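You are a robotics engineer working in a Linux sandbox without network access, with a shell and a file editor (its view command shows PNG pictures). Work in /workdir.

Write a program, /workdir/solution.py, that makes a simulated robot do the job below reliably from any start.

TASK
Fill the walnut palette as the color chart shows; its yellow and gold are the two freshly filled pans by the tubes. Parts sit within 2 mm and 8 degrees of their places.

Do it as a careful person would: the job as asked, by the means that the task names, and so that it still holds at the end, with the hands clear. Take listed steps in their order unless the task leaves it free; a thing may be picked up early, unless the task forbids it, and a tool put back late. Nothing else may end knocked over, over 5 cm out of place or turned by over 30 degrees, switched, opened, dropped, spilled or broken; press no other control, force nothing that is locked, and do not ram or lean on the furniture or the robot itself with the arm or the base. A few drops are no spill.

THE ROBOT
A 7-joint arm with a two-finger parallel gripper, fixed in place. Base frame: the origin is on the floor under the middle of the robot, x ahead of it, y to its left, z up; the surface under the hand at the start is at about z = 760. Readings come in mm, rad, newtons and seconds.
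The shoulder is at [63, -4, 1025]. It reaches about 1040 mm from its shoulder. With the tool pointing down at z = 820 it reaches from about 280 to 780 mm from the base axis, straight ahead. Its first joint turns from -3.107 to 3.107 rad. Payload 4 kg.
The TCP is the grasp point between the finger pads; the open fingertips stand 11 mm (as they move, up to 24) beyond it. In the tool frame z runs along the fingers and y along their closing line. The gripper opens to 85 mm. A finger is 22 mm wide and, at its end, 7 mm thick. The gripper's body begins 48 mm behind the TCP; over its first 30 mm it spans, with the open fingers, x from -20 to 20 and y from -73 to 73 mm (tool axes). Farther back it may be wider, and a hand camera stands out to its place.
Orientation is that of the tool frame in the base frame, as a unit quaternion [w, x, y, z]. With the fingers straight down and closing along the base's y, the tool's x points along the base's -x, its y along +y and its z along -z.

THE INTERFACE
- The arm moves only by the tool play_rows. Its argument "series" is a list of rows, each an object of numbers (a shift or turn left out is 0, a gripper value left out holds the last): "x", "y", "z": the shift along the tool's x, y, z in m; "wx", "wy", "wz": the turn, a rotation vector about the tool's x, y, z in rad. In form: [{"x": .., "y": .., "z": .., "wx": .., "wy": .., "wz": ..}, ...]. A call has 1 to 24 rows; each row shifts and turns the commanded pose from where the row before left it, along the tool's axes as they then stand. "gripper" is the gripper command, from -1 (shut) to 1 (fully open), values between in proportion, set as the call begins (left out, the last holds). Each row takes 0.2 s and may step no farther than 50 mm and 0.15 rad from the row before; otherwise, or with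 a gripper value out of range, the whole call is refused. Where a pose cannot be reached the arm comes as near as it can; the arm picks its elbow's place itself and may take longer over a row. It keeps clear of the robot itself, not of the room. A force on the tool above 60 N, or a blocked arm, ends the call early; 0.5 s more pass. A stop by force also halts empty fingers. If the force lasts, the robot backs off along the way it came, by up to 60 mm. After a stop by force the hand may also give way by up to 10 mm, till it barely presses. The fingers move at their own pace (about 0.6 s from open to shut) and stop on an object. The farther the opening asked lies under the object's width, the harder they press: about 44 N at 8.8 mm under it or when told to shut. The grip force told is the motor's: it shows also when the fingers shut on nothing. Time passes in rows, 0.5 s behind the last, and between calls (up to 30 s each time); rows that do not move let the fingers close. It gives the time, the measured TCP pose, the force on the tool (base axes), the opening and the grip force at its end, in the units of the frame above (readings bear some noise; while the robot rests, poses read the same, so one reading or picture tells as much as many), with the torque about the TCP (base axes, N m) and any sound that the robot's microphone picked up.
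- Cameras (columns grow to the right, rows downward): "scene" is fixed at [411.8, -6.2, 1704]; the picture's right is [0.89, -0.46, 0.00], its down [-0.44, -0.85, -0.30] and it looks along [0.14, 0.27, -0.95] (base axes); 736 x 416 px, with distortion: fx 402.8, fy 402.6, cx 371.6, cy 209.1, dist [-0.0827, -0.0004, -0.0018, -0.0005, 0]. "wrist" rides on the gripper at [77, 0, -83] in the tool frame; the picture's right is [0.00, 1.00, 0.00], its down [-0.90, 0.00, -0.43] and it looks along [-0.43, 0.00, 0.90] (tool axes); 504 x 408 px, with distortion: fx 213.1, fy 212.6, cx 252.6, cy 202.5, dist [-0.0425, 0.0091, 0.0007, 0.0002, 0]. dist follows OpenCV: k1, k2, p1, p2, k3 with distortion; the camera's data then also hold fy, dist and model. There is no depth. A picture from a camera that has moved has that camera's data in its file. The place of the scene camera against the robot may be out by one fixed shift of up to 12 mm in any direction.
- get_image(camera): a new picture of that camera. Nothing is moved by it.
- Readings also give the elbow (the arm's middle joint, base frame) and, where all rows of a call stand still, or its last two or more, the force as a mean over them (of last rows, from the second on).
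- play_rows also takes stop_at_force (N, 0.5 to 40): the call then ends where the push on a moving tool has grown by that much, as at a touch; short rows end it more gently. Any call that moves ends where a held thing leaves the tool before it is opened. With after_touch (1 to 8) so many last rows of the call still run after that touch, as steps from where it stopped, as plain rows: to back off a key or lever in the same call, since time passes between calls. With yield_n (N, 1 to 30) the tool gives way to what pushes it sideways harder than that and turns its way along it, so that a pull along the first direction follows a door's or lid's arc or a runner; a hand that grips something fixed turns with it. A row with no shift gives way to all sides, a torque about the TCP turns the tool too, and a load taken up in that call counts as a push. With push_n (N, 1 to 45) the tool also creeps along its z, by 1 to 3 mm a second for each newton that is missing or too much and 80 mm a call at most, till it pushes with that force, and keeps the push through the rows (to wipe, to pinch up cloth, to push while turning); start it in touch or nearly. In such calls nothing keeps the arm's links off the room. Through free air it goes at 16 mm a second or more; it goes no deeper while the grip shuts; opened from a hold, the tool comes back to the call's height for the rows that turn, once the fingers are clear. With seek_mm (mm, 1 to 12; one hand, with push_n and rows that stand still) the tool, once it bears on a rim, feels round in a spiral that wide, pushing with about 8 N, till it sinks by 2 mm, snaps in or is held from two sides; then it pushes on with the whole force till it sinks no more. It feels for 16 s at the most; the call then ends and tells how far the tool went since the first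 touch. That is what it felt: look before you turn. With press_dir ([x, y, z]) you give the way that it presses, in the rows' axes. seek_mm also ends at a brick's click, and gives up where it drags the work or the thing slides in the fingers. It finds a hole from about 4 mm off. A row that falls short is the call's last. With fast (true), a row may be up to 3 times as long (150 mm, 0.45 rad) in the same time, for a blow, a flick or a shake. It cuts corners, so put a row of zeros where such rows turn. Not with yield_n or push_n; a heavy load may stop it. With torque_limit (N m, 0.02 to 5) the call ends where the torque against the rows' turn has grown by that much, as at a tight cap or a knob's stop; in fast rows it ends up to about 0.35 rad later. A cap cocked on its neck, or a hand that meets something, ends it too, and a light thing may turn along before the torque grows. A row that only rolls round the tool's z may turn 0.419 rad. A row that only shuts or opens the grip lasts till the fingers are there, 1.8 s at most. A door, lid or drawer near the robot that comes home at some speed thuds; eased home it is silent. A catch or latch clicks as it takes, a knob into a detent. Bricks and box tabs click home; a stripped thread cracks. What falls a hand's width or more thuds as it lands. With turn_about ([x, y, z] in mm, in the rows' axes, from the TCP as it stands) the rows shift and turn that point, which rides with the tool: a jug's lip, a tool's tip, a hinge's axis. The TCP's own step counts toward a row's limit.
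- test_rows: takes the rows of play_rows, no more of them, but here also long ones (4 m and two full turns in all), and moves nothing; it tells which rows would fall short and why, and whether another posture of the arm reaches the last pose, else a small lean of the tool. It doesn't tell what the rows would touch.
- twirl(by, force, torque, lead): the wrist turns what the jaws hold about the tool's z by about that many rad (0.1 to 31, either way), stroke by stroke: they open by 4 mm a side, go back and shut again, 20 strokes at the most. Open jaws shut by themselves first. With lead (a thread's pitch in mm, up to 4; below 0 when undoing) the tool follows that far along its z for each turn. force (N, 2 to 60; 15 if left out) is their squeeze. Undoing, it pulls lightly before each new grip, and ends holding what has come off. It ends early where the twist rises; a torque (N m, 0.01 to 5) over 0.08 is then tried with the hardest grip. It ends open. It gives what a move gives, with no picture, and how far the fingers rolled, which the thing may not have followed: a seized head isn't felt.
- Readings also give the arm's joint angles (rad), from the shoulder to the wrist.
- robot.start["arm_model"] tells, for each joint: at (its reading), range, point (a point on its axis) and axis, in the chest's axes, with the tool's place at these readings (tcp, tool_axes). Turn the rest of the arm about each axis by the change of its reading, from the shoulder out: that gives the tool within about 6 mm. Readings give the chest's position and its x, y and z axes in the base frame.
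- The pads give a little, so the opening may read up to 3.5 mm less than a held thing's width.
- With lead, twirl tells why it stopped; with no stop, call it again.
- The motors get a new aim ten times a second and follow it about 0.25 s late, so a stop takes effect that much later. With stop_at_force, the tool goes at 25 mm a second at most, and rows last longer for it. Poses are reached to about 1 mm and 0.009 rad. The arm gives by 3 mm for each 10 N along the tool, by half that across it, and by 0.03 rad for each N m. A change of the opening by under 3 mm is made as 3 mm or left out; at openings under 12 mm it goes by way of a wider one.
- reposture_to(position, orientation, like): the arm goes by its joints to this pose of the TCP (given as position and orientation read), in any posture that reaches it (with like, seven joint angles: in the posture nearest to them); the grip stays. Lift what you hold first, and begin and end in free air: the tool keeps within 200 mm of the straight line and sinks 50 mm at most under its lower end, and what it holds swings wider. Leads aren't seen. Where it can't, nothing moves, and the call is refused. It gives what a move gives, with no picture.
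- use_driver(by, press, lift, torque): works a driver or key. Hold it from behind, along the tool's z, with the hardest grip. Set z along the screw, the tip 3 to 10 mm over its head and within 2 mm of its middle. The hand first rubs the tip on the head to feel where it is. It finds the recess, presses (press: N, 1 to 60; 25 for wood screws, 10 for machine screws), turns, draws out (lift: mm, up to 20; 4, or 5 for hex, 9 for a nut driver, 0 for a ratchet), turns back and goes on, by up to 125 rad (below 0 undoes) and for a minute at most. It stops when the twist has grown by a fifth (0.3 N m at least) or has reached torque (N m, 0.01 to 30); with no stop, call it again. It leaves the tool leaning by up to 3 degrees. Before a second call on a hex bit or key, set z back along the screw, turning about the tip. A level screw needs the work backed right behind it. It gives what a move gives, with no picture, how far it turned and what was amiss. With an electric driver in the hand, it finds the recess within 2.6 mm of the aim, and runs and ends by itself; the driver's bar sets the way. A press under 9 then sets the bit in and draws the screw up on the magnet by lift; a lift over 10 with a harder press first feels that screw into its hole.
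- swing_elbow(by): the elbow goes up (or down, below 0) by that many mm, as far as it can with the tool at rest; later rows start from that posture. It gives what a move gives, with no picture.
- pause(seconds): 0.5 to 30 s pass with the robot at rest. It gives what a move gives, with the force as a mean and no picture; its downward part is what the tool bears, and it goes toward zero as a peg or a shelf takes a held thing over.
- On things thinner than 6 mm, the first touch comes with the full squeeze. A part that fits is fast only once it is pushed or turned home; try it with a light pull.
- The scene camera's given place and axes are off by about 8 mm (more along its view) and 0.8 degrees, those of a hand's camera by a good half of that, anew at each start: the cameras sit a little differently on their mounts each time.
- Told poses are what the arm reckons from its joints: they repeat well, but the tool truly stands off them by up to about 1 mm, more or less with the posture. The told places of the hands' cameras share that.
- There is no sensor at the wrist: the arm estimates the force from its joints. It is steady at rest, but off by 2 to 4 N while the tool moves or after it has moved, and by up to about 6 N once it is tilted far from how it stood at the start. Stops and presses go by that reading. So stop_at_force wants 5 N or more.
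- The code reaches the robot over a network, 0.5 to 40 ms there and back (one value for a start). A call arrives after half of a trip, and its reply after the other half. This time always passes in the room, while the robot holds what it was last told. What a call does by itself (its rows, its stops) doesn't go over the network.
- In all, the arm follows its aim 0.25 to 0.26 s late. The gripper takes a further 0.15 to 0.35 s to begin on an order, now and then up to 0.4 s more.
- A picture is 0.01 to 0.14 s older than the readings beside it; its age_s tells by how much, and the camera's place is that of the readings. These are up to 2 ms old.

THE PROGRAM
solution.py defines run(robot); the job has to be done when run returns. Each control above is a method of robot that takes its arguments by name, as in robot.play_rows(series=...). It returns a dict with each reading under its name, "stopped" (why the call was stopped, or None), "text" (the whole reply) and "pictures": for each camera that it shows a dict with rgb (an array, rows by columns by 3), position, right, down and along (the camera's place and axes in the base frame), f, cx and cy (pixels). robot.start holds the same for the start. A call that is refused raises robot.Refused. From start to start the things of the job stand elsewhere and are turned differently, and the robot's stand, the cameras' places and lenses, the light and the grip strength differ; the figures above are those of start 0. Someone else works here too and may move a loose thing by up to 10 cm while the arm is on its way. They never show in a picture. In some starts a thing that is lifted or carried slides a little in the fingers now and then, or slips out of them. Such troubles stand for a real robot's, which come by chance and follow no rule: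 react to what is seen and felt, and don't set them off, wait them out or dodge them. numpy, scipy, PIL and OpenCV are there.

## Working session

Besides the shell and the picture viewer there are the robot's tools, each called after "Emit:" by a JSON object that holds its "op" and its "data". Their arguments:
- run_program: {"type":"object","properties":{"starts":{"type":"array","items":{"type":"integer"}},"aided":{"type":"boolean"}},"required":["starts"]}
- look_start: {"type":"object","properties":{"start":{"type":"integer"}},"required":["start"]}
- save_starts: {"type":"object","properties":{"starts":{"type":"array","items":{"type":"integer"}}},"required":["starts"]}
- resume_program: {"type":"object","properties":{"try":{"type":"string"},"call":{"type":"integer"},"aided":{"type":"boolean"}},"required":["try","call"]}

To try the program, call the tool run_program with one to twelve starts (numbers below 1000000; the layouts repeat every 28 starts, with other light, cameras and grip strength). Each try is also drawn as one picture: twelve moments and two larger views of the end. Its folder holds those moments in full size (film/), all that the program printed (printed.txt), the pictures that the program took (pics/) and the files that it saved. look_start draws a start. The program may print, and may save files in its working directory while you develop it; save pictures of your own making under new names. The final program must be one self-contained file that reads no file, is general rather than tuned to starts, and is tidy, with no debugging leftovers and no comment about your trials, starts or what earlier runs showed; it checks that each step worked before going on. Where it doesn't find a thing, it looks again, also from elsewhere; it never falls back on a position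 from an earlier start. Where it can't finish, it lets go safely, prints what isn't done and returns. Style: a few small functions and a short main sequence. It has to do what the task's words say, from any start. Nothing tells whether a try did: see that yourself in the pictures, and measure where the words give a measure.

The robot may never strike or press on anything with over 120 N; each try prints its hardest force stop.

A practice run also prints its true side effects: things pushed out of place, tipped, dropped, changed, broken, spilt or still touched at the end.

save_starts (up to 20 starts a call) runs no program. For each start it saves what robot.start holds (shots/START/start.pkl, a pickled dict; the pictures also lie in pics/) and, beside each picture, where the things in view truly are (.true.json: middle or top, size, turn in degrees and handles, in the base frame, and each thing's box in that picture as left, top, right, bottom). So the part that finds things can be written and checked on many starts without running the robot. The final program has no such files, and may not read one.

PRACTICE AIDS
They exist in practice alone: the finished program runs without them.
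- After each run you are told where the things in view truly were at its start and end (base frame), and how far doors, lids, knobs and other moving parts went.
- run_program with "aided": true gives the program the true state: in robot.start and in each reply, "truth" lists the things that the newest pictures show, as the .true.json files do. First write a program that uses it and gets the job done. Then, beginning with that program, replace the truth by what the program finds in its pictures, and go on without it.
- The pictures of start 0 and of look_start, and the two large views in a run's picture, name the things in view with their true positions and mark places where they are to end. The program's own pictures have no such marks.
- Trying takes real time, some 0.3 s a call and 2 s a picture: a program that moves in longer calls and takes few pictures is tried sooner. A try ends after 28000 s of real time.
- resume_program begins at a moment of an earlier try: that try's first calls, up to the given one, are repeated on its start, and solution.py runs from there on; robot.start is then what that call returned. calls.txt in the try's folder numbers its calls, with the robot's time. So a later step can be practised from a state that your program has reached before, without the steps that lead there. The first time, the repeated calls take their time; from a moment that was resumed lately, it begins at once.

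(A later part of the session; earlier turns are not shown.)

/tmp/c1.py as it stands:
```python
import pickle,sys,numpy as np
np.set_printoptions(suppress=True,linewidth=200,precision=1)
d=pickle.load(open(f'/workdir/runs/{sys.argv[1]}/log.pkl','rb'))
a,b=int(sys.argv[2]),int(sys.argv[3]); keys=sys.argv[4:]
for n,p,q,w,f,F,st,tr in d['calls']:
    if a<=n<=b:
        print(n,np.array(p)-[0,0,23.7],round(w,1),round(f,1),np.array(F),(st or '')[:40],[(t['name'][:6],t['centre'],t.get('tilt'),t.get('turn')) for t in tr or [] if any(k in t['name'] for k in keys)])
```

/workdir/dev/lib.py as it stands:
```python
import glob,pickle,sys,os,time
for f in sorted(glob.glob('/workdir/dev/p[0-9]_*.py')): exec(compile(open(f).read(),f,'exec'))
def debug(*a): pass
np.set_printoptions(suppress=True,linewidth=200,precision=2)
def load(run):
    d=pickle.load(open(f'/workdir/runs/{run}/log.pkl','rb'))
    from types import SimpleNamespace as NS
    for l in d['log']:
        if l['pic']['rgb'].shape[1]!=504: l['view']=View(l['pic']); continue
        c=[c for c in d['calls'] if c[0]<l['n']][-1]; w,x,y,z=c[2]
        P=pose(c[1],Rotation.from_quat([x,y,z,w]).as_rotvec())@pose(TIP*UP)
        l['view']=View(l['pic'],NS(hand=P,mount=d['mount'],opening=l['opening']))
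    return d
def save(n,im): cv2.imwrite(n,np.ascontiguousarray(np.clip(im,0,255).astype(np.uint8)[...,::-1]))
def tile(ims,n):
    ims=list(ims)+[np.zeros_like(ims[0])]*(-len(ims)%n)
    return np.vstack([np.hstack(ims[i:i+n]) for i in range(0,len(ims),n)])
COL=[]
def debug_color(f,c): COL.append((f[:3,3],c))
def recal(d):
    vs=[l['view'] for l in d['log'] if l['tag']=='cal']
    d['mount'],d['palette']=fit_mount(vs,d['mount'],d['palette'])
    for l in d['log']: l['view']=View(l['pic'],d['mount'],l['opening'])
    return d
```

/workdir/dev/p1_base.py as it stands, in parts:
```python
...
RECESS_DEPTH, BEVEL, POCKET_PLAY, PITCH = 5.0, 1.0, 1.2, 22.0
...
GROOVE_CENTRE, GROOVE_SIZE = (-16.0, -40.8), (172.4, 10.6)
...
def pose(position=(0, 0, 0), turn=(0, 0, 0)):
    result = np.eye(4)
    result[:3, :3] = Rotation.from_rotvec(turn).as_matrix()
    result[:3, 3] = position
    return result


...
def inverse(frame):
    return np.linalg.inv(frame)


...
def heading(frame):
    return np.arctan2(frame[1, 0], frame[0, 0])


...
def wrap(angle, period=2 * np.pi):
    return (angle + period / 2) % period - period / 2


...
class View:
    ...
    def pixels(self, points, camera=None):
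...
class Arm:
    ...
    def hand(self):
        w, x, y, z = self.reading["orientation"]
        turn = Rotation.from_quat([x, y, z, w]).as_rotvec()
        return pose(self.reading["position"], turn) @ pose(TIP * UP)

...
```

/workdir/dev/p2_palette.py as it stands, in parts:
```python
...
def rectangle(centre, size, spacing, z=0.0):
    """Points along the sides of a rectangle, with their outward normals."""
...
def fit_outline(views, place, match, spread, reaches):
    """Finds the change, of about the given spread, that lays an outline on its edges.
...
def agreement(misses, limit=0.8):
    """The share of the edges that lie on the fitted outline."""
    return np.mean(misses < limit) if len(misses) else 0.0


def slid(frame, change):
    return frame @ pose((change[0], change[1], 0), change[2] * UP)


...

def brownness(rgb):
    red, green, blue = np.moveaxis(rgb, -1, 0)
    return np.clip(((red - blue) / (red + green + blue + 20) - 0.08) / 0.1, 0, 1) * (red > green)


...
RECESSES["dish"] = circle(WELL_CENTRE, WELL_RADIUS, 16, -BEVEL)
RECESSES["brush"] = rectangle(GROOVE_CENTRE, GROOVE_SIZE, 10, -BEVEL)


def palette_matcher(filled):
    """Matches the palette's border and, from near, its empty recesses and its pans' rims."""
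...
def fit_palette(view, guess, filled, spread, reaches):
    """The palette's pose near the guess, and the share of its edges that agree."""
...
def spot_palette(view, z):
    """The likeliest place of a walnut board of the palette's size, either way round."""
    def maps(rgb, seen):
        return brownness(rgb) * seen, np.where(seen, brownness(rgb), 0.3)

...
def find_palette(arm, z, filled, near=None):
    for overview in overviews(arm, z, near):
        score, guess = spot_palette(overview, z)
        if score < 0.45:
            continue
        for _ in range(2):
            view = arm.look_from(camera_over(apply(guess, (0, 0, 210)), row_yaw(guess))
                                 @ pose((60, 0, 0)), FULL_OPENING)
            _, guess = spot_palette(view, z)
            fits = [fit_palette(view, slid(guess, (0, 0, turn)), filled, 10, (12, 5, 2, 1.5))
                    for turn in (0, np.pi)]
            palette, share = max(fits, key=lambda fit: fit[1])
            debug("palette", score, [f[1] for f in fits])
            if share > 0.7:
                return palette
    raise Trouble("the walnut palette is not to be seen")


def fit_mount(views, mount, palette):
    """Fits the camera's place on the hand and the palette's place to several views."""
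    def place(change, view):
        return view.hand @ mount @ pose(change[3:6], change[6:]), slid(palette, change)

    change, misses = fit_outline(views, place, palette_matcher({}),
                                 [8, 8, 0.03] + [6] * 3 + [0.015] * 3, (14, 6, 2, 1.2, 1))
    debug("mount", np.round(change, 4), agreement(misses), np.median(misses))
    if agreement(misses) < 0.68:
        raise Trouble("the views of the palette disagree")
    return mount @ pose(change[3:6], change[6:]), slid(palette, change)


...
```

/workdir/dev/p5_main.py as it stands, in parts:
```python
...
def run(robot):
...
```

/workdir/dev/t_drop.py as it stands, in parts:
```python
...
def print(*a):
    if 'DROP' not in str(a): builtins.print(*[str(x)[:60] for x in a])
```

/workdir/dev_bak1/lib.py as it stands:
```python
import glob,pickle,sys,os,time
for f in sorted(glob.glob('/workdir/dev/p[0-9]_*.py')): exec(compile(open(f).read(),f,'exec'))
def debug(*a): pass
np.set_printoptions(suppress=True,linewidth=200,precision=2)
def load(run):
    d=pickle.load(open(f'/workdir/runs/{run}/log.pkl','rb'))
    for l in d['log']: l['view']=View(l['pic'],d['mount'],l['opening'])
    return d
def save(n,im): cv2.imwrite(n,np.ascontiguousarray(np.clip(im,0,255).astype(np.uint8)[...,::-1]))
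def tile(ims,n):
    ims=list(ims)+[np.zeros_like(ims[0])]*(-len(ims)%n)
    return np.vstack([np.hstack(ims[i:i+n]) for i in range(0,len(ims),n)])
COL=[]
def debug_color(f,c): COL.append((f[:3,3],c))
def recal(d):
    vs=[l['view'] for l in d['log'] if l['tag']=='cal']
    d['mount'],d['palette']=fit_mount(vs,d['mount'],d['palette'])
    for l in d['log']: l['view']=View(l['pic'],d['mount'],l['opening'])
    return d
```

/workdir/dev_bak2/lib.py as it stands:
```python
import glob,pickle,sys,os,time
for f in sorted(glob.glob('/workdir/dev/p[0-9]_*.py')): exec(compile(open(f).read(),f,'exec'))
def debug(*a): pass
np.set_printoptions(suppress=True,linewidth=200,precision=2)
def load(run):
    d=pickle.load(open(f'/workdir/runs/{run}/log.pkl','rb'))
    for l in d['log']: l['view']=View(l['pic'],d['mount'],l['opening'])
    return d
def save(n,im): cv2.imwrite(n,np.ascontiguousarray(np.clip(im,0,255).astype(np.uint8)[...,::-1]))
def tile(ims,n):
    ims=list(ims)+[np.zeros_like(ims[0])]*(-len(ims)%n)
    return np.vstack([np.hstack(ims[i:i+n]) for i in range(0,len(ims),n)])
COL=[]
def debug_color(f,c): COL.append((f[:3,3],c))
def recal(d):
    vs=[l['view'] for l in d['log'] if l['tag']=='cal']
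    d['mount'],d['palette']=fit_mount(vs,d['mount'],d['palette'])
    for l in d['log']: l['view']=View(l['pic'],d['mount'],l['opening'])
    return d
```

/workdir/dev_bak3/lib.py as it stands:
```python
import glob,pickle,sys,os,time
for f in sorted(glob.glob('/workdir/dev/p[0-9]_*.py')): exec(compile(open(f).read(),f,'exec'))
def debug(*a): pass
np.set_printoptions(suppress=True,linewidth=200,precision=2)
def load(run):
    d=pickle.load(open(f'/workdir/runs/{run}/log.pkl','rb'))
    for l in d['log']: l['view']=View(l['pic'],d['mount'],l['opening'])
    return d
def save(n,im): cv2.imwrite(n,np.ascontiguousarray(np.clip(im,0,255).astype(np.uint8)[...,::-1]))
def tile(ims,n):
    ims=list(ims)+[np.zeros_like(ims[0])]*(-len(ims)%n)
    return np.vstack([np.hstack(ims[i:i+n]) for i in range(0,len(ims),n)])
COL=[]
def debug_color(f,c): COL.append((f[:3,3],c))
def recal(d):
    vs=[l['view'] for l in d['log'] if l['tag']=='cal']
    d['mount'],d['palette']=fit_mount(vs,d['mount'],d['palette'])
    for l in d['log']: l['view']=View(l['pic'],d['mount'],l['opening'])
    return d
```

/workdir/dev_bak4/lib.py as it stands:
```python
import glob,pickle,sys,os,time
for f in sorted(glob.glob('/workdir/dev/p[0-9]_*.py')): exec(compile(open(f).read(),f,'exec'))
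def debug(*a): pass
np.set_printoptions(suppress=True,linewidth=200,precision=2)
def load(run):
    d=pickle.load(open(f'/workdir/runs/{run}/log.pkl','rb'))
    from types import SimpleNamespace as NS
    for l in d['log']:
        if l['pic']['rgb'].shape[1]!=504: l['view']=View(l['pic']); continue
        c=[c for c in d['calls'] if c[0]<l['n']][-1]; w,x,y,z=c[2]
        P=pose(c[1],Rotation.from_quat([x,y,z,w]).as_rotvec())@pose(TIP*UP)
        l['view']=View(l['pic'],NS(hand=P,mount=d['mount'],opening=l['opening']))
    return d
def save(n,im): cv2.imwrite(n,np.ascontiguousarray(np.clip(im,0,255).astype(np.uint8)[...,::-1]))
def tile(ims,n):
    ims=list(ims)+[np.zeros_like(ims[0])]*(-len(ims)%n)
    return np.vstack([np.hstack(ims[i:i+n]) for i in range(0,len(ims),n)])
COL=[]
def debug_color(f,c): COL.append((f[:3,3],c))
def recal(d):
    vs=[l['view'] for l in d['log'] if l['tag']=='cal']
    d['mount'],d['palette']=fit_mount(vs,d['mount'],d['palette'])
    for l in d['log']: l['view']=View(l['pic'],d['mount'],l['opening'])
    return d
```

```bash
cd /workdir/dev; python3 - <<'E'
s=open('p2_palette.py').read()
s=s.replace('''def brownness(rgb):
    red, green, blue = np.moveaxis(rgb, -1, 0)
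    return np.clip(((red - blue) / (red + green + blue + 20) - 0.08) / 0.1, 0, 1) * (red > green)''',
'''def brownness(rgb, least=0.08):
    red, green, blue = np.moveaxis(rgb, -1, 0)
    return np.clip(((red - blue) / (red + green + blue + 20) - least) / 0.1, 0, 1) * (red > green)''')
s=s.replace('''        return brownness(rgb) * seen, np.where(seen, brownness(rgb), 0.3)''','''        brown = brownness(rgb, 0.05)
        return brown * seen, np.where(seen, brown, 0.3)''')
s=s.replace('''RECESSES["brush"] = rectangle(GROOVE_CENTRE, GROOVE_SIZE, 10, -BEVEL)
''','''RECESSES["brush"] = rectangle(GROOVE_CENTRE, GROOVE_SIZE, 10, -BEVEL)
# How far edges are sought, step by step, for a poor first guess and for a good one.
NARROWINGS = ((40, 30, 20, 14, 10, 6, 4, 2, 1.5, 1.2, 1), (12, 8, 5, 2, 1.5, 1.2, 1))
''')
s=s.replace('''        if score < 0.45:''','''        if score < 0.47:''')
s=s.replace('''            fits = [fit_palette(view, slid(guess, (0, 0, turn)), filled, 10, (12, 5, 2, 1.5))
                    for turn in (0, np.pi)]''','''            fits = [fit_palette(view, slid(guess, (0, 0, turn)), filled, 10, reaches[:-2])
                    for turn in (0, np.pi) for reaches in NARROWINGS]''')
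s=s.replace('''    change, misses = fit_outline(views, place, palette_matcher({}),
                                 [8, 8, 0.03] + [6] * 3 + [0.015] * 3, (14, 6, 2, 1.2, 1))
''','''    spread = [8, 8, 0.03] + [6] * 3 + [0.015] * 3
    change, misses = max((fit_outline(views, place, palette_matcher({}), spread, reaches)
                          for reaches in NARROWINGS), key=lambda fit: agreement(fit[1]))
''')
open('p2_palette.py','w').write(s)
E
cat > /tmp/m9.py <<'E'
import os; os.environ['OMP_NUM_THREADS']='1'
exec(open('/workdir/dev/lib.py').read())
from multiprocessing import Pool
def job(run):
    d=load(run)
    if d['log'][0]['view'].hand is None: return
    vs=[l['view'] for l in d['log'][1:6]]
    if any(v.hand is None for v in vs): return
    rng=np.random.default_rng(int(run.split('start')[1])+1); out=[]
    for k in range(5):
        M=d['mount']@pose(rng.normal(0,7,3),rng.normal(0,0.015,3))
        v=d['log'][0]['view']; v.camera=v.hand@M
        _,g=spot_palette(v,782); t=time.time()
        fits=[fit_palette(v,slid(g,(0,0,t)),{},10,r[:-2]) for t in (0,np.pi) for r in NARROWINGS]
        pal,sc=max(fits,key=lambda f:f[1]); wrong=max(f[1] for f in fits if abs(wrap(heading(f[0])-heading(pal)))>1)
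        try: M2,P=fit_mount(vs,M,pal); e=inverse(d['mount'])@M2; ok=np.linalg.norm(e[:2,3]).round(1)
        except Trouble: ok=-1
        out.append((round(sc,2),round(wrong,2),ok))
    print(run,np.array(out).T.tolist(),round(time.time()-t,1),flush=True)
runs=[r.split('/')[-1] for r in sorted(glob.glob('/workdir/runs/03[056]_*'))]
with Pool(2) as p: p.map(job,runs,1)
E
time python3 /tmp/m9.py
```

```text
030_start43 [[0.81, 0.81, 0.81, 0.8, 0.81], [0.55, 0.54, 0.55, 0.55, 0.55], [0.4, 0.4, 0.4, 0.4, 0.4]] 3.4
030_start40 [[0.89, 0.89, 0.89, 0.88, 0.88], [0.55, 0.53, 0.56, 0.55, 0.57], [0.4, 0.4, 0.4, 0.4, 0.4]] 3.6
030_start44 [[0.93, 0.93, 0.93, 0.93, 0.93], [0.6, 0.59, 0.61, 0.59, 0.6], [0.2, 0.1, 0.2, 0.2, 0.2]] 3.0
030_start48 [[0.89, 0.89, 0.89, 0.89, 0.89], [0.59, 0.59, 0.59, 0.59, 0.59], [0.1, 0.1, 0.1, 0.1, 0.1]] 2.9
030_start49 [[0.91, 0.9, 0.9, 0.89, 0.9], [0.59, 0.55, 0.57, 0.58, 0.58], [0.3, 0.3, 0.3, 0.3, 0.3]] 3.1
030_start50 [[0.87, 0.87, 0.86, 0.86, 0.87], [0.55, 0.55, 0.56, 0.54, 0.57], [0.5, 0.5, 0.5, 0.5, 0.5]] 3.0
030_start51 [[0.82, 0.82, 0.82, 0.82, 0.82], [0.57, 0.56, 0.55, 0.56, 0.57], [0.7, 0.7, 0.7, 0.7, 0.7]] 3.1
030_start52 [[0.94, 0.94, 0.94, 0.94, 0.94], [0.6, 0.58, 0.58, 0.58, 0.59], [0.4, 0.4, 0.4, 0.4, 0.4]] 3.0
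030_start53 [[0.9, 0.9, 0.9, 0.9, 0.9], [0.56, 0.56, 0.55, 0.57, 0.58], [0.1, 0.1, 0.1, 0.1, 0.1]] 3.0
030_start54 [[0.91, 0.92, 0.92, 0.92, 0.92], [0.53, 0.53, 0.52, 0.52, 0.53], [-1.0, 0.3, 0.4, 0.4, 0.4]] 3.1
030_start55 [[0.84, 0.84, 0.84, 0.84, 0.85], [0.53, 0.48, 0.53, 0.52, 0.53], [0.1, 0.1, 0.1, 0.1, 0.1]] 3.2
030_start72 [[0.88, 0.88, 0.88, 0.88, 0.88], [0.52, 0.52, 0.52, 0.5, 0.52], [0.1, 0.1, 0.1, 0.1, 0.1]] 3.0
035_start1008 [[0.9, 0.9, 0.9, 0.9, 0.89], [0.49, 0.52, 0.49, 0.52, 0.5], [0.3, 0.3, 0.3, 0.3, 0.3]] 3.1
035_start1017 [[0.93, 0.93, 0.93, 0.93, 0.93], [0.56, 0.55, 0.56, 0.55, 0.56], [0.1, 0.1, 0.1, 0.1, 0.1]] 3.0
035_start400444 [[0.88, 0.89, 0.88, 0.88, 0.88], [0.53, 0.53, 0.54, 0.53, 0.54], [0.2, 0.2, 0.2, 0.2, 0.2]] 2.9
035_start654321 [[0.88, 0.88, 0.88, 0.88, 0.88], [0.52, 0.53, 0.51, 0.54, 0.54], [0.2, 0.2, 0.2, 0.2, 0.2]] 3.1
035_start77777 [[0.89, 0.9, 0.89, 0.89, 0.89], [0.53, 0.52, 0.53, 0.54, 0.52], [0.3, 0.3, 0.2, 0.3, 0.3]] 3.3
035_start888001 [[0.92, 0.92, 0.91, 0.92, 0.92], [0.59, 0.59, 0.56, 0.57, 0.57], [0.2, 0.2, 0.2, 0.2, 0.2]] 3.1
035_start999999 [[0.89, 0.89, 0.89, 0.9, 0.89], [0.54, 0.58, 0.56, 0.59, 0.56], [0.1, 0.1, 0.1, 0.1, 0.1]] 3.1
036_start2001 [[0.91, 0.91, 0.92, 0.92, 0.91], [0.52, 0.53, 0.53, 0.53, 0.54], [0.2, 0.2, 0.2, 0.2, 0.2]] 3.0
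036_start2002 [[0.88, 0.88, 0.88, 0.88, 0.89], [0.49, 0.52, 0.52, 0.51, 0.51], [0.1, 0.1, 0.1, 0.1, 0.1]] 3.2
036_start2003 [[0.83, 0.84, 0.84, 0.84, 0.84], [0.57, 0.55, 0.57, 0.54, 0.57], [6.5, 6.4, 6.5, 6.5, 6.5]] 3.4
036_start2004 [[0.91, 0.9, 0.91, 0.91, 0.91], [0.59, 0.59, 0.59, 0.62, 0.58], [0.2, 0.2, 0.2, 0.2, 0.2]] 3.1
036_start2005 [[0.87, 0.88, 0.88, 0.88, 0.88], [0.54, 0.54, 0.54, 0.55, 0.55], [0.2, 0.2, 0.2, 0.2, 0.2]] 3.0
036_start2006 [[0.9, 0.9, 0.9, 0.9, 0.9], [0.57, 0.56, 0.56, 0.56, 0.57], [0.0, 0.0, 0.0, 0.1, 0.0]] 3.3
real	4m42.257s
user	7m55.059s
sys	0m40.243s
```

```bash
cd /workdir; grep -n -i "dish" runs/036_start2005/debug.txt | head -40; grep -i dish runs/035_start1017/debug.txt | head -20
```

```text
358:[731 p189] sight dish ('dish', (0.0), array([-1.,  0.]))
359:[733 p190] measure dish [505.5 102.5 783.7] 0.3 1.0 80
360:[733 p190] grip dish 0.4 [  0.   0. -11.] True 0 0
362:[741 p190] DROP dish [94. 14. 22.]
363:[741 p190] TROUBLE dish DROP
385:[757 p196] sight dish None
388:[799 p217] sight dish ('dish', (1.9), array([-7.,  5.]))
389:[801 p218] measure dish [540.4 124.5 784.4] 13.6 0.5 80
390:[801 p218] TROUBLE dish its outline is not clear
413:[837 p234] sight dish ('dish', (1.3), array([-7.,  8.]))
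414:[839 p235] measure dish [540.3 124.5 784.3] 13.5 0.45 80
415:[839 p235] TROUBLE dish its outline is not clear
439:[895 p261] sight dish ('dish', (1.6), array([-6.,  6.]))
440:[897 p262] measure dish [540.5 124.6 784.6] 13.6 0.52 80
441:[897 p262] TROUBLE dish its outline is not clear
468:[959 p291] sight dish None
470:[981 p302] sight dish ('dish', (1.4), array([-6.,  5.]))
471:[983 p303] measure dish [540.5 124.4 784.4] 13.4 0.5 80
472:[983 p303] TROUBLE dish its outline is not clear
500:[1065 p342] sight dish ('dish', (1.6), array([-6.,  5.]))
501:[1067 p343] measure dish [540.6 124.5 784.3] 13.6 0.48 80
502:[1067 p343] TROUBLE dish its outline is not clear
525:[1103 p359] sight dish ('dish', (1.4), array([-7.,  8.]))
526:[1105 p360] measure dish [540.3 124.4 784.3] 13.6 0.51 80
527:[1105 p360] TROUBLE dish its outline is not clear
551:[1161 p386] sight dish ('dish', (1.4), array([-6.,  5.]))
552:[1163 p387] measure dish [540.7 124.6 784.6] 13.6 0.49 80
553:[1163 p387] TROUBLE dish its outline is not clear
576:[1199 p403] sight dish ('dish', (1.4), array([-7.,  7.]))
577:[1201 p404] measure dish [540.5 124.5 784.3] 13.6 0.48 80
578:[1201 p404] TROUBLE dish its outline is not clear
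601:[1237 p420] sight dish None
603:[1259 p431] sight dish ('dish', (1.4), array([-6.,  5.]))
604:[1261 p432] measure dish [540.6 124.5 784.9] 14.1 0.49 80
605:[1261 p432] TROUBLE dish its outline is not clear
628:[1297 p448] sight dish ('dish', (1.5), array([-6.,  7.]))
629:[1299 p449] measure dish [540.6 124.6 784.6] 14.4 0.52 80
630:[1299 p449] TROUBLE dish its outline is not clear
653:[1335 p465] sight dish None
655:[1357 p476] sight dish ('dish', (1.8), array([-6.,  5.]))
[413 p89] sight dish ('dish', (3.2), array([-1., -0.]))
[415 p90] measure dish [455.7  18.9 778.8] 31.2 0.7 80
[415 p90] TROUBLE dish its outline is not clear
[451 p106] sight dish ('dish', (2.4), array([ 0., -1.]))
[453 p107] measure dish [454.1  17.5 782.4] 17.5 1.0 80
[453 p107] grip dish 0.8 [  0.   0. -11.] False 13 1
[469 p109] sight dish ('dish', (0.0), array([-0., -1.]))
[471 p110] measure dish [488.5 144.5 783.4] 0.9 1.0 80
[471 p110] grip dish 0.4 [  0.  -0. -11.] True 0 0
[479 p111] drift dish -0.28 1.0 18 true []
[482 p111] insert dish [-0.3  0.3  0.5] 0.4 [-0. -0. -0.]
[487 p112] seated dish [0.5 0.3 0. ] 1.0 40
[538 p125] seated dish [0.3 0.6 0. ] 1.0 40
```

```bash
cd /workdir; cat > /tmp/s12.py <<'E'
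exec(open('/workdir/dev/lib.py').read())
# RUN:pic[:x,y,z] ... crops zoomed about a world point
ims=[]; cache={}
for a in sys.argv[1:]:
    r,i,p=a.split(':'); d=cache.setdefault(r,None) or load(r); cache[r]=d
    v=d['log'][int(i)]['view']; c=v.pixels(np.array(eval(p),float))
    h=90 if v.camera[2,3]<900 or True else 60
    M=np.array([[2.2,0,200-2.2*c[0]],[0,2.2,200-2.2*c[1]]])
    ims.append(cv2.warpAffine(v.rgb,M,(400,400),flags=cv2.INTER_CUBIC))
save('/tmp/a.png',tile(ims,4))
E
python3 /tmp/s12.py 036_start2005:196:540,124,784 036_start2005:217:540,124,784 036_start2005:218:540,124,784 036_start2005:235:540,124,784 035_start1017:89:455,19,780 035_start1017:90:455,19,780 035_start1017:106:455,19,780 035_start1017:107:455,19,780; grep -i "dish" runs/035_start888001/debug.txt runs/032_start1017/debug.txt
```

```text
runs/035_start888001/debug.txt:[663 p168] sight dish ('dish', (4.4), array([ 0., -0.]))
runs/035_start888001/debug.txt:[665 p169] measure dish [454.5  17.4 782.1] 17.0 1.0 80
runs/035_start888001/debug.txt:[665 p169] grip dish 0.8 [  0.   0. -11.] False 13 0
runs/035_start888001/debug.txt:[681 p171] sight dish ('dish', (0.2), array([-0.,  0.]))
runs/035_start888001/debug.txt:[683 p172] measure dish [484.1 144.5 783.3] 1.0 1.0 80
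runs/035_start888001/debug.txt:[683 p172] grip dish 0.4 [  0.   0. -11.] True 0 0
runs/035_start888001/debug.txt:[691 p173] drift dish -0.67 1.0 14 true []
runs/035_start888001/debug.txt:[694 p173] insert dish [-0.6 -0.  -0.3] 1.2 [ 1.  0. -1.]
runs/035_start888001/debug.txt:[699 p174] seated dish [0.9 0.5 0. ] 1.0 40
runs/035_start888001/debug.txt:[780 p200] seated dish [1.  0.5 0. ] 1.0 40
runs/035_start888001/debug.txt:[800 p208] seated dish [0.9 0.6 0. ] 1.0 40
runs/035_start888001/debug.txt:[847 p227] seated dish [1.  0.6 0. ] 1.0 40
runs/035_start888001/debug.txt:[867 p235] seated dish [1.  0.6 0. ] 1.0 40
runs/035_start888001/debug.txt:[961 p264] seated dish [1.  0.6 0. ] 1.0 40
runs/032_start1017/debug.txt:[597 p130] sight dish ('dish', (4.1), array([-1., -0.]))
runs/032_start1017/debug.txt:[599 p131] measure dish [455.1  18.1 774.9] 32.0 0.57 80
runs/032_start1017/debug.txt:[599 p131] TROUBLE dish its outline is not clear
runs/032_start1017/debug.txt:[635 p147] sight dish ('dish', (4.1), array([ 0., -1.]))
runs/032_start1017/debug.txt:[637 p148] measure dish [455.4  18.1 775.8] 32.5 0.69 80
runs/032_start1017/debug.txt:[637 p148] TROUBLE dish its outline is not clear
runs/032_start1017/debug.txt:[673 p164] sight dish ('dish', (3.7), array([ 0., -0.]))
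runs/032_start1017/debug.txt:[675 p165] measure dish [455.3  18.2 775.5] 31.6 0.69 80
runs/032_start1017/debug.txt:[675 p165] TROUBLE dish its outline is not clear
runs/032_start1017/debug.txt:[691 p171] sight dish None
runs/032_start1017/debug.txt:[713 p182] sight dish ('dish', (4.0), array([-1., -1.]))
runs/032_start1017/debug.txt:[715 p183] measure dish [454.   17.  779.8] 17.1 1.0 80
runs/032_start1017/debug.txt:[715 p183] grip dish 0.8 [ -0.   0. -11.] False 13 0
runs/032_start1017/debug.txt:[731 p185] sight dish ('dish', (0.1), array([-0., -1.]))
runs/032_start1017/debug.txt:[733 p186] measure dish [489.7 143.1 781.1] 0.6 1.0 80
runs/032_start1017/debug.txt:[733 p186] grip dish 0.4 [  0.   0. -11.] True 0 0
runs/032_start1017/debug.txt:[742 p187] drift dish -0.7 1.0 18 true []
runs/032_start1017/debug.txt:[746 p187] insert dish [ 0.6 -0.2 -2.2] 3.1 [-4. -1.  4.]
runs/032_start1017/debug.txt:[749 p188] drift dish -0.67 1.0 18 true []
runs/032_start1017/debug.txt:[753 p188] insert dish [ 0.5 -0.7 -2.6] 3.5 [-1. -0.  4.]
runs/032_start1017/debug.txt:[754 p188] TROUBLE dish it does not go into its place
runs/032_start1017/debug.txt:[776 p195] sight dish ('dish', (0.2), array([-2., -1.]))
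runs/032_start1017/debug.txt:[778 p196] measure dish [497.6 157.9 781.2] 0.4 1.0 80
runs/032_start1017/debug.txt:[778 p196] grip dish 0.4 [ -0.   0. -11.] True 0 0
runs/032_start1017/debug.txt:[786 p197] drift dish -0.51 1.0 17 true []
runs/032_start1017/debug.txt:[789 p197] insert dish [ 0.7  0.1 -0.1] 1.0 [-1. -1. -0.]
runs/032_start1017/debug.txt:[794 p198] seated dish [1.  0.3 0. ] 1.0 40
runs/032_start1017/debug.txt:[846 p211] seated dish [0.9 0.  0. ] 1.0 40
```

View /tmp/a.png

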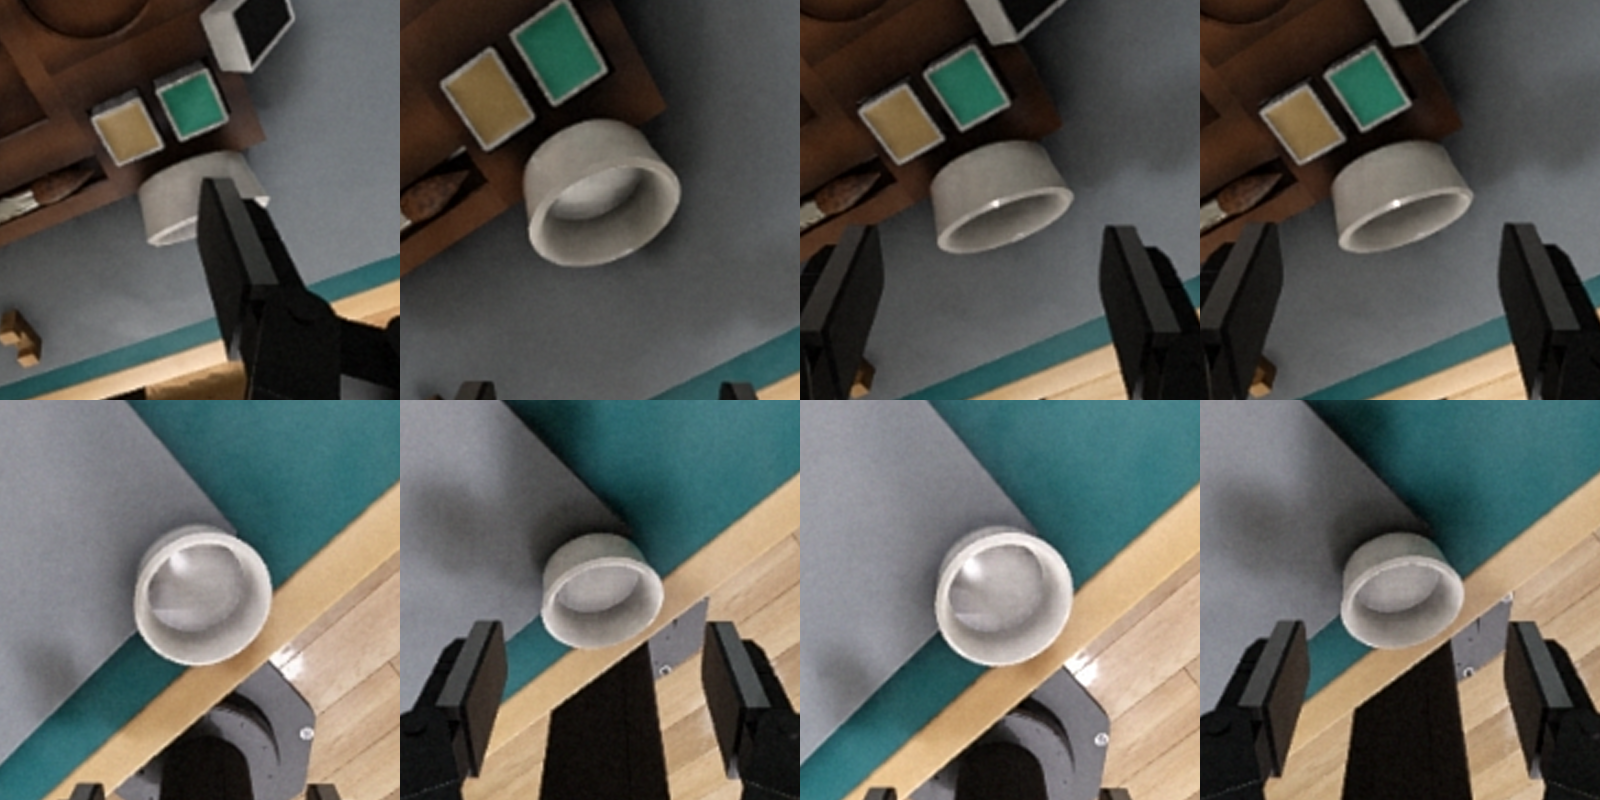

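```bash
cd /workdir; for s in 2002 2004 2005 2006 2001; do echo == $s; grep -v "follow\|seated\|drift\|brush 0\|brush 1\|\] held\|spare\|\] down" runs/036_start$s/debug.txt | grep -n "DROP\|TROUBLE\|None\|MOVED\|touched" | sed 's/^[0-9]*://' | awk '!/TROUBLE .* DROP/' | cut -c1-90 | head -42; done
```

```text
== 2002
[50 p17] DROP rose [-63.  27.  19.]
[96 p28] DROP buff [ 79. -30.  20.]
[133 p38]   MOVED buff half pan [469. 318. 787.] [488. 299. 782.] 0
[164 p43] DROP mint [105. -30.  20.]
[189 p51] touched 10.900331788846643
[189 p51] TROUBLE mint the fingers met something on their way down
[212 p58] touched 5.999952629795757
[212 p58] TROUBLE mint the fingers met something on their way down
[235 p65] touched 10.900142450367298
[235 p65] TROUBLE mint the fingers met something on their way down
[302 p80] DROP slate [-67. -41.  21.]
[350 p92] DROP olive [-8. 37. 20.]
[366 p98] sight rose None
[469 p131] TROUBLE violet it is not seen in its place
[492 p138] TROUBLE violet the fingers did not close on it
[516 p145]   MOVED scarlet half pan [436. 446. 782.] [438. 448. 782.] 0
[516 p145]   MOVED rose half pan [451. 430. 782.] [454. 432. 782.] 0
[516 p145]   MOVED cobalt half pan [483. 399. 782.] [485. 401. 782.] 0
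[516 p145] TROUBLE violet the fingers did not close on it
[565 p158] TROUBLE orange a move fell short (stopped in row 10: the held thing left the to
[628 p172] DROP orange [-104.   -8.   20.]
[694 p187] DROP crimson [100. -41.  19.]
[758 p201] DROP prussian [-102.   -9.   21.]
[807 p213] DROP turquoise [ 42. -35.  20.]
[853 p224] DROP emerald [-99. -56.  21.]
== 2004
[91 p25] DROP scarlet [-57.  38.  20.]
[140 p37] DROP mint [105. -30.  20.]
[196 p51] sight cobalt None
[268 p64] DROP slate [-23. -19.  21.]
[293 p72] TROUBLE slate the fingers did not close on it
[396 p93] DROP lemon [-74.  -3.  20.]
[526 p121] DROP emerald [10. -2. 20.]
[542 p127] sight turquoise None
[619 p155] DROP chestnut [19.  2. 20.]
[693 p172] DROP brush [-29. -41.  19.]
[713 p180] TROUBLE brush its outline is not clear
[781 p203]   MOVED scarlet half pan [475. -92. 782.] [472. -92. 782.] 0
[781 p203]   MOVED rose half pan [ 475. -114.  782.] [ 472. -114.  782.] 0
[781 p203]   MOVED violet half pan [ 475. -137.  782.] [ 472. -136.  782.] 0
[781 p203]   MOVED lemon whole pan [436. -48. 782.] [432. -48. 782.] 0
[781 p203]   MOVED orange whole pan [435. -70. 782.] [432. -70. 782.] 0
[781 p203]   MOVED crimson whole pan [435. -93. 782.] [432. -93. 782.] 0
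[781 p203]   MOVED prussian whole pan [ 435. -114.  782.] [ 431. -115.  783.] 3
[781 p203] TROUBLE turquoise the fingers did not close on it
[804 p210]   MOVED scarlet half pan [472. -92. 782.] [467. -92. 782.] 0
[804 p210]   MOVED rose half pan [ 472. -114.  782.] [ 467. -114.  782.] 0
[804 p210]   MOVED violet half pan [ 472. -136.  782.] [ 468. -136.  782.] 0
[804 p210]   MOVED cobalt half pan [ 472. -159.  782.] [ 468. -159.  782.] 0
[804 p210]   MOVED olive half pan [ 472. -180.  782.] [ 469. -180.  782.] 0
[804 p210]   MOVED slate half pan [ 473. -203.  782.] [ 469. -203.  782.] 0
[804 p210]   MOVED lemon whole pan [431. -48. 782.] [426. -48. 782.] 0
[804 p210]   MOVED orange whole pan [431. -70. 782.] [427. -71. 782.] 0
[804 p210]   MOVED crimson whole pan [432. -93. 782.] [427. -93. 782.] 0
[804 p210]   MOVED prussian whole pan [ 431. -115.  782.] [ 427. -115.  783.] 2
[804 p210]   MOVED emerald whole pan [ 432. -159.  782.] [ 428. -159.  782.] 0
[804 p210]   MOVED chestnut whole pan [ 432. -181.  782.] [ 428. -181.  782.] 0
[804 p210]   MOVED black whole pan [ 432. -203.  782.] [ 429. -203.  782.] 0
[804 p210] TROUBLE turquoise the fingers did not close on it
[822 p217] TROUBLE turquoise its outline is not clear
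[838 p223]   MOVED buff half pan [ 406. -233.  782.] [ 401. -234.  782.] 0
[848 p224] DROP dish [92. 18. 22.]
[866 p231] TROUBLE mint its outline is not clear
[889 p238] touched 6.209058438786315
[889 p238] TROUBLE buff the fingers met something on their way down
[961 p263]   MOVED scarlet half pan [467. -92. 782.] [462. -92. 782.] 0
[961 p263]   MOVED rose half pan [ 467. -114.  782.] [ 462. -114.  782.] 0
[961 p263]   MOVED violet half pan [ 468. -136.  782.] [ 464. -136.  782.] 0
== 2005
[50 p17] DROP rose [-36.  38.  20.]
[160 p41] DROP scarlet [-17.  35.  20.]
[178 p48] sight scarlet None
[202 p60] sight scarlet None
[204 p61] sight scarlet None
[271 p73] TROUBLE mint a move fell short (stopped in row 10: the held thing left the tool;
[376 p95] DROP lemon [ 8.  3. 20.]
[467 p115] DROP prussian [-106.  -13.   20.]
[555 p134] DROP emerald [-33. -10.  21.]
[641 p152] DROP black [79. -7. 20.]
[659 p159] sight black None
[705 p182] sight black None
[707 p183] sight black None
[741 p190] DROP dish [94. 14. 22.]
[757 p196] sight dish None
[801 p218] TROUBLE dish its outline is not clear
[839 p235] TROUBLE dish its outline is not clear
[897 p262] TROUBLE dish its outline is not clear
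[933 p278] sight black None
[935 p279] sight black None
[957 p290] sight black None
[959 p291] sight dish None
[983 p303] TROUBLE dish its outline is not clear
[999 p309] sight black None
[1021 p320] sight black None
[1043 p331] sight black None
[1067 p343] TROUBLE dish its outline is not clear
[1105 p360] TROUBLE dish its outline is not clear
[1163 p387] TROUBLE dish its outline is not clear
[1201 p404] TROUBLE dish its outline is not clear
[1237 p420] sight dish None
[1261 p432] TROUBLE dish its outline is not clear
[1299 p449] TROUBLE dish its outline is not clear
[1335 p465] sight dish None
[1359 p477] TROUBLE dish its outline is not clear
[1397 p494] TROUBLE dish its outline is not clear
[1455 p521] TROUBLE dish its outline is not clear
[1493 p538] TROUBLE dish its outline is not clear
[1551 p565] TROUBLE dish its outline is not clear
[1577 p572] DROP yellow [-102.   38.   22.]
[1636 p586] TROUBLE gold it is not seen in its place
[1683 p597]   MOVED quinacridone gold half pan [367. 355. 785.] [367. 356. 776.] 31
== 2006
[70 p21] DROP buff [ 34. -30.  20.]
[119 p33] DROP mint [106. -31.  19.]
[144 p41] touched 3.692415057352605
[144 p41] TROUBLE mint the fingers met something on their way down
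[167 p48] touched 7.300142038244303
[167 p48] TROUBLE mint the fingers met something on their way down
[190 p55] touched 2.702321092114744
[190 p55] TROUBLE mint the fingers met something on their way down
[216 p62] DROP scarlet [37. 47. 20.]
[285 p78] DROP olive [-63.  46.  20.]
[325 p88] TROUBLE olive it does not go into its place
[499 p122] DROP crimson [-7. -6. 19.]
[617 p147] TROUBLE emerald it does not go into its place
[669 p159] DROP chestnut [-55.  14.  20.]
[914 p207] DROP gold [-88.  33.  21.]
== 2001
[50 p17] DROP buff [-70. -42.  21.]
[99 p29] DROP rose [-36.  38.  19.]
[167 p44] DROP scarlet [-57.  38.  20.]
[177 p47]   MOVED mint half pan [653.  80. 771.] [538. 106. 782.] 0
[219 p58] DROP slate [-47. -26.  20.]
[270 p70] DROP olive [-67.  29.  20.]
[319 p82] DROP violet [-5. 38. 21.]
[420 p102] DROP cobalt [110. -50.  20.]
[503 p119] DROP lemon [-86.  -1.  20.]
[571 p135] DROP crimson [-55.  -3.  20.]
[659 p155] DROP emerald [-65. -40.  20.]
[709 p167]   MOVED emerald whole pan [320. 318. 786.] [320. 319. 777.] 33
[765 p177] DROP black [74. -6. 20.]
[781 p183] sight black None
[817 p197]   MOVED black whole pan [602.  45. 786.] [602.  46. 776.] 101
[834 p200]   MOVED black whole pan [601.  46. 784.] [602.  45. 775.] 32
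[931 p218] DROP gold [-80.  38.  22.]
```

```bash
cd /workdir; f(){ grep -v "follow\|seated\|drift\|brush 0\|brush 1\|spare\|MOVED" runs/$1/debug.txt | awk -F'[[ ]' -v a=$2 -v b=$3 '$2>=a && $2<=b' | cut -c1-130; }; echo 2002; f 036_start2002 360 600; echo 2004; f 036_start2004 520 560;  f 036_start2004 760 830; echo 2002m; f 036_start2002 164 280; tail -3 runs/036_start2002/printed.txt;  python3 /tmp/c1.py 036_start2004 772 781 turq
```

```text
2002
[366 p98] sight rose None
[412 p121] sight olive ('olive', (1.5), array([-1., -0.]))
[414 p122] measure olive [448.1 431.3 797.7] 1.5 1.0 48
[414 p122] grip olive 3.1 [ 0. -0. -6.] True 7 0
[419 p122] held [-0.2  0.1 -6.2] 19.2
[426 p123] insert olive [ 0.8 -0.1 -0.1] 1.4 [ 0. -1.  1.]
[433 p125] sight violet ('violet', (1.1), array([-0., -1.]))
[435 p126] measure violet [671.  262.1 771.8] 30.3 1.0 48
[435 p126] grip violet 0.0 [-7.  0. -6.] False 20 2
[440 p126] held [ 8.3 -0.5 -1.3] 19.2
[440 p126] aside [ 1.   2.8 -0. ]
[446 p127] down [587.2 257.9 772.9] [ 0.2  0.8 -0.2  1.7  0.1  0.4  0.3]
[451 p128] sight violet ('violet', (0.8), array([-2., -1.]))
[453 p129] measure violet [590.8 261.9 776. ] 1.3 1.0 48
[453 p129] grip violet 0.0 [ 0.  0. -6.] True 1 0
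[458 p129] held [ 0.6  0.1 -6.2] 19.2
[464 p130] insert violet [ 0.  -0.5 -0.5] 1.7 [-0. -0.  2.]
[469 p131] TROUBLE violet it is not seen in its place
[485 p137] sight violet ('violet', (1.2), array([ 1., -1.]))
[487 p138] measure violet [467.1 414.5 794.5] 43.2 0.88 48
[487 p138] grip violet 0.0 [ 0. -0. -6.] False 17 6
[492 p138] held [ 4.4 -1.  -3.5] 9.2
[492 p138] TROUBLE violet the fingers did not close on it
[508 p144] sight violet ('violet', (0.7), array([ 1., -0.]))
[511 p145] measure violet [468.1 413.6 793.6] 15.9 0.88 48
[511 p145] grip violet 0.0 [ 0.  0. -6.] False 24 14
[516 p145] held [ 0.9  1.6 -5.2] 9.2
[516 p145] TROUBLE violet the fingers did not close on it
[532 p151] sight violet ('violet', (1.2), array([2., 3.]))
[534 p152] measure violet [470.  416.5 787. ] 2.0 1.0 48
[536 p153] sight lemon ('lemon', (1.5), array([ 0., -1.]))
[538 p154] measure lemon [628.  189.  776.4] 0.4 1.0 72
[538 p154] grip lemon 0.0 [ 0. -0. -6.] True 2 0
[543 p154] held [-1.3 -0.2 -5.8] 30.0
[549 p155] insert lemon [-0.3 -0.1 -0.2] 1.1 [ 0. -0.  0.]
[556 p157] sight orange ('orange', (0.9), array([ 1., -2.]))
[558 p158] measure orange [373.7 564.5 773.7] 12.9 1.0 72
[558 p158] grip orange 4.7 [ 0.  0. -6.] False 16 9
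[563 p158] held [ 1.2 -0.2 -5.8] 18.8
[565 p158]   !! play_rows stopped in row 10: the held thing left the tool; the commanded pose is now the measured one
[565 p158] TROUBLE orange a move fell short (stopped in row 10: the held thing left the tool; the commanded pose is now the measur
[581 p164] sight orange (Fallen(pan=(19.0, 30.0, 10.0), posture='face'), (5.2), array([-35., -35.]))
[583 p165] sight orange (Fallen(pan=(19.0, 30.0, 10.0), posture='face'), (6.0), array([-1.,  0.]))
[585 p166] measure Fallen(pan=(19.0, 30.0, 10.0), posture='face') [225.6 416.8 775.5] 5.2 0.99 76
[585 p166] grip Fallen(pan=(19.0, 30.0, 10.0), posture='face') 0.0 [ 4.   0.  -4.2] True 6 24
[590 p166] held [-5.7 -0.4 -2.3] 29.2
[596 p167] down [298.8 498.7 780.6] [ 1.   1.1 -0.8  2.1  2.1  1.5 -2.7]
2004
[523 p121] held [ 1.9 -0.5 -6.1] 30.0
[526 p121] DROP emerald [10. -2. 20.]
[526 p121] TROUBLE emerald DROP
[542 p127] sight turquoise None
[760 p199] held [12.   0.9 -7.9] 8.7
[767 p200] insert brush [-0.2  0.3 -0.1] 3.9 [-0.  1.  1.]
[774 p202] sight turquoise ('turquoise', (1.4), array([-2., -1.]))
[776 p203] measure turquoise [ 434.9 -137.8  792.3] 29.1 0.81 72
[776 p203] grip turquoise 3.1 [ 0.  0. -6.] False 18 9
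[781 p203] held [ 2.4  1.4 -3.9] 20.7
[781 p203] TROUBLE turquoise the fingers did not close on it
[797 p209] sight turquoise ('turquoise', (1.5), array([-4.,  0.]))
[799 p210] measure turquoise [ 431.6 -138.   792.6] 28.1 0.92 72
[799 p210] grip turquoise 3.1 [-0. -0. -6.] False 21 12
[804 p210] held [ 2.8  1.8 -5.1] 20.7
[804 p210] TROUBLE turquoise the fingers did not close on it
[820 p216] sight turquoise ('turquoise', (1.3), array([-4.,  1.]))
[822 p217] measure turquoise [ 427.1 -142.2  795.6] 21.1 0.74 72
[822 p217] TROUBLE turquoise its outline is not clear
2002m
[164 p43] DROP mint [105. -30.  20.]
[164 p43] TROUBLE mint DROP
[180 p49] sight mint ('mint', (0.9), array([ 41., -10.]))
[182 p50] sight mint ('mint', (0.5), array([ 1., -1.]))
[184 p51] measure mint [544.  272.7 776.7] 3.4 1.0 48
[184 p51] grip mint 0.0 [-4.  0. -6.] True 39 0
[189 p51] touched 10.900331788846643
[189 p51] TROUBLE mint the fingers met something on their way down
[205 p57] sight mint ('mint', (0.6), array([-0., -0.]))
[207 p58] measure mint [543.8 272.6 775.6] 3.9 1.0 48
[207 p58] grip mint 4.7 [ 2. -0. -6.] False 44 0
[212 p58] touched 5.999952629795757
[212 p58] TROUBLE mint the fingers met something on their way down
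[228 p64] sight mint ('mint', (0.7), array([ 0., -0.]))
[230 p65] measure mint [543.9 272.5 775.5] 4.5 1.0 48
[230 p65] grip mint 0.0 [-4.  0. -6.] True 35 0
[235 p65] touched 10.900142450367298
[235 p65] TROUBLE mint the fingers met something on their way down
[251 p71] sight scarlet ('scarlet', (0.8), array([-1.,  0.]))
[253 p72] measure scarlet [585.3 288.  775.5] 2.0 0.98 48
[253 p72] grip scarlet 3.1 [-0.  0. -6.] True 3 0
[258 p72] held [ 0.1 -0.2 -6. ] 19.2
[264 p73] insert scarlet [ 0.2 -0.1 -0.3] 1.3 [ 1. -1.  2.]
[271 p75] sight cobalt ('cobalt', (1.2), array([-0.,  0.]))
[273 p76] measure cobalt [493.7 196.1 776.2] 1.3 1.0 48
[273 p76] grip cobalt 3.1 [ 0.  0. -6.] True 3 0
[278 p76] held [-0.   0.1 -5.8] 19.2
violet: the fingers did not close on it
orange: a move fell short (stopped in row 10: the held thing
The palette is filled.
773 [437.3 -84.2 806.4] 58.5 0.1 [-1.2 -0.8  0.7]  [('turquo', [435.0, -137.0, 782.0], 0, None)]
775 [ 434.8 -137.3  802.5] 58.5 0.0 [-0.2  1.5  0.7]  [('turquo', [435.0, -137.0, 782.0], 0, None)]
777 [ 441.1 -134.9  802.3] 37.2 0.1 [0.3 2.5 1.3]  [('turquo', [435.0, -137.0, 782.0], 0, None)]
778 [ 440.2 -134.5  803.4] 37.2 0.0 [0.1 2.2 1.2]  [('turquo', [435.0, -137.0, 782.0], 0, None)]
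779 [ 439.7 -134.6  797.3] 37.2 0.0 [0.3 2.2 1.9]  [('turquo', [435.0, -137.0, 782.0], 0, None)]
780 [ 437.5 -135.2  787.1] 37.2 0.1 [-0.2  0.9  2.2]  [('turquo', [435.0, -137.0, 782.0], 0, None)]
781 [ 439.3 -135.2  788. ] 20.7 0.9 [2.8 1.3 1.6]  [('turquo', [431.0, -137.0, 783.0], 2, None)]
```

```bash
cd /workdir; python3 /tmp/s12.py 036_start2004:127:435,-137,787 036_start2004:202:435,-137,787 036_start2004:203:435,-137,787 036_start2004:216:430,-137,787 036_start2002:98:450,430,787 036_start2002:137:467,414,790 036_start2002:50:544,272,776 036_start2002:51:544,272,776  036_start2005:159:602,135,785 036_start2005:182:602,135,785 036_start2005:48:500,210,787 035_start888001:22:470,200,787; python3 /tmp/c1.py 036_start2005 641 660 black | tail -2;  python3 /tmp/c1.py 036_start2005 170 180 scarlet | tail -2; grep -v "follow\|seated" runs/035_start888001/debug.txt | head -30 | cut -c1-150
```

```text
658 [555.7 189.8 806.8] 58.0 0.0 [-0.4 -0.7  0. ]  [('black ', [602.0, 135.0, 780.0], 47, None)]
660 [497.7 215.1 845.9] 85.2 0.0 [-1.   0.1  0.2]  [('black ', [602.0, 135.0, 780.0], 47, None)]
177 [524.8 283.  807. ] 58.4 0.1 [0.3 0.5 1. ]  [('scarle', [557.0, 242.0, 790.0], 87, None)]
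179 [496.9 215.7 846. ] 85.2 0.0 [-0.9  0.8  0.1]  [('scarle', [557.0, 242.0, 790.0], 87, None)]
[3 p0] palette 0.9472199 [(0.5588235294117647), (0.9117647058823529)]
[13 p5] mount [-1.9124  1.0572 -0.0045 -0.3618  0.2358  2.4219 -0.0041 -0.0045  0.0042] 0.8893581081081081 0.3280035315584141
[18 p5] rise [0.         0.         0.40004738]
[18 p5] mount [-0.0008  0.0025 -0.     -0.0027  0.0024 -0.0069  0.      0.      0.    ] 0.8877637130801688 0.3297560132129556
[20 p6] brush 0.52540535 [218. 309. 782.] 136.02579816399088 0.4147187177790596
[22 p7] brush 1.1603433 [281. 247. 782.] -44.79316254277925 0.2855146371178557
[24 p8] brush 0.60110617 [455. 105. 782.] 73.90874621053912 0.7833609817630729
[26 p9] brush 0.72512764 [552. 224. 782.] 146.25225653625182 0.6844829351727917
[28 p10] brush 0.8665712 [281. 246. 782.] -45.50708374909513 0.37160806422246334
[30 p11] brush 0.58706903 [111. 378. 782.] -51.16505109416783 0.5692600793387399
[38 p15] brush 1.0700449 [282. 247. 782.] -44.631136457494286 0.23282956419891504
[40 p16] sight rose ('rose', (1.3), array([0., 0.]))
[42 p17] measure rose [211.1 431.  776.3] 3.2 1.0 48
[42 p17] grip rose 0.0 [ 0.  0. -6.] True 2 0
[47 p17] held [ 0.1 -1.  -5.7] 18.8
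[51 p18] drift rose 0.05 0.0 4 true [[0.2, 0.3, 0.7, 1]]
[54 p18] insert rose [-0.4 -0.4  0.3] 0.6 [3. 1. 2.]
[62 p20] sight buff ('buff', (1.0), array([ 1., -0.]))
[64 p21] measure buff [243.  399.1 775.8] 6.8 1.0 48
[64 p21] grip buff 0.0 [-0. -0. -6.] True 3 0
[69 p21] held [-1.2 -0.1 -5.6] 19.3
[71 p21]   !! play_rows stopped in row 8: the held thing left the tool; the commanded pose is now the measured one
[71 p21] TROUBLE buff a move fell short (stopped in row 8: the held thing left the tool; the commanded pose is now the measured one)
[87 p27] sight buff None
[91 p29] brush 0.3733264 [-147.  363.  782.] -83.96077310417459 1.0
[93 p30] brush 0.7631347 [252. 277. 782.] 134.9965723697277 0.17205907520374591
[95 p31] brush 0.45029318 [395.  98. 782.] 173.97974943216266 0.6959295332697423
[97 p32] brush 0.7177111 [554. 220. 782.] 148.72252645551302 0.6429349819867117
[99 p33] brush 0.63710344 [253. 275. 782.] -42.993125005102144 0.23613622661966488
[101 p34] brush 0.48909125 [256. 266. 782.] 59.041578022910166 0.2882647955664103bash: 10268 Killed                     python3 /tmp/s12.py 036_start2004:127:435,-137,787 036_start2004:202:435,-137,787 036_start2004:203:435,-137,787 036_start2004:216:430,-137,787 036_start2002:98:450,430,787 036_start2002:137:467,414,790 036_start2002:50:544,272,776 036_start2002:51:544,272,776 036_start2005:159:602,135,785 036_start2005:182:602,135,785 036_start2005:48:500,210,787 035_start888001:22:470,200,787
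```

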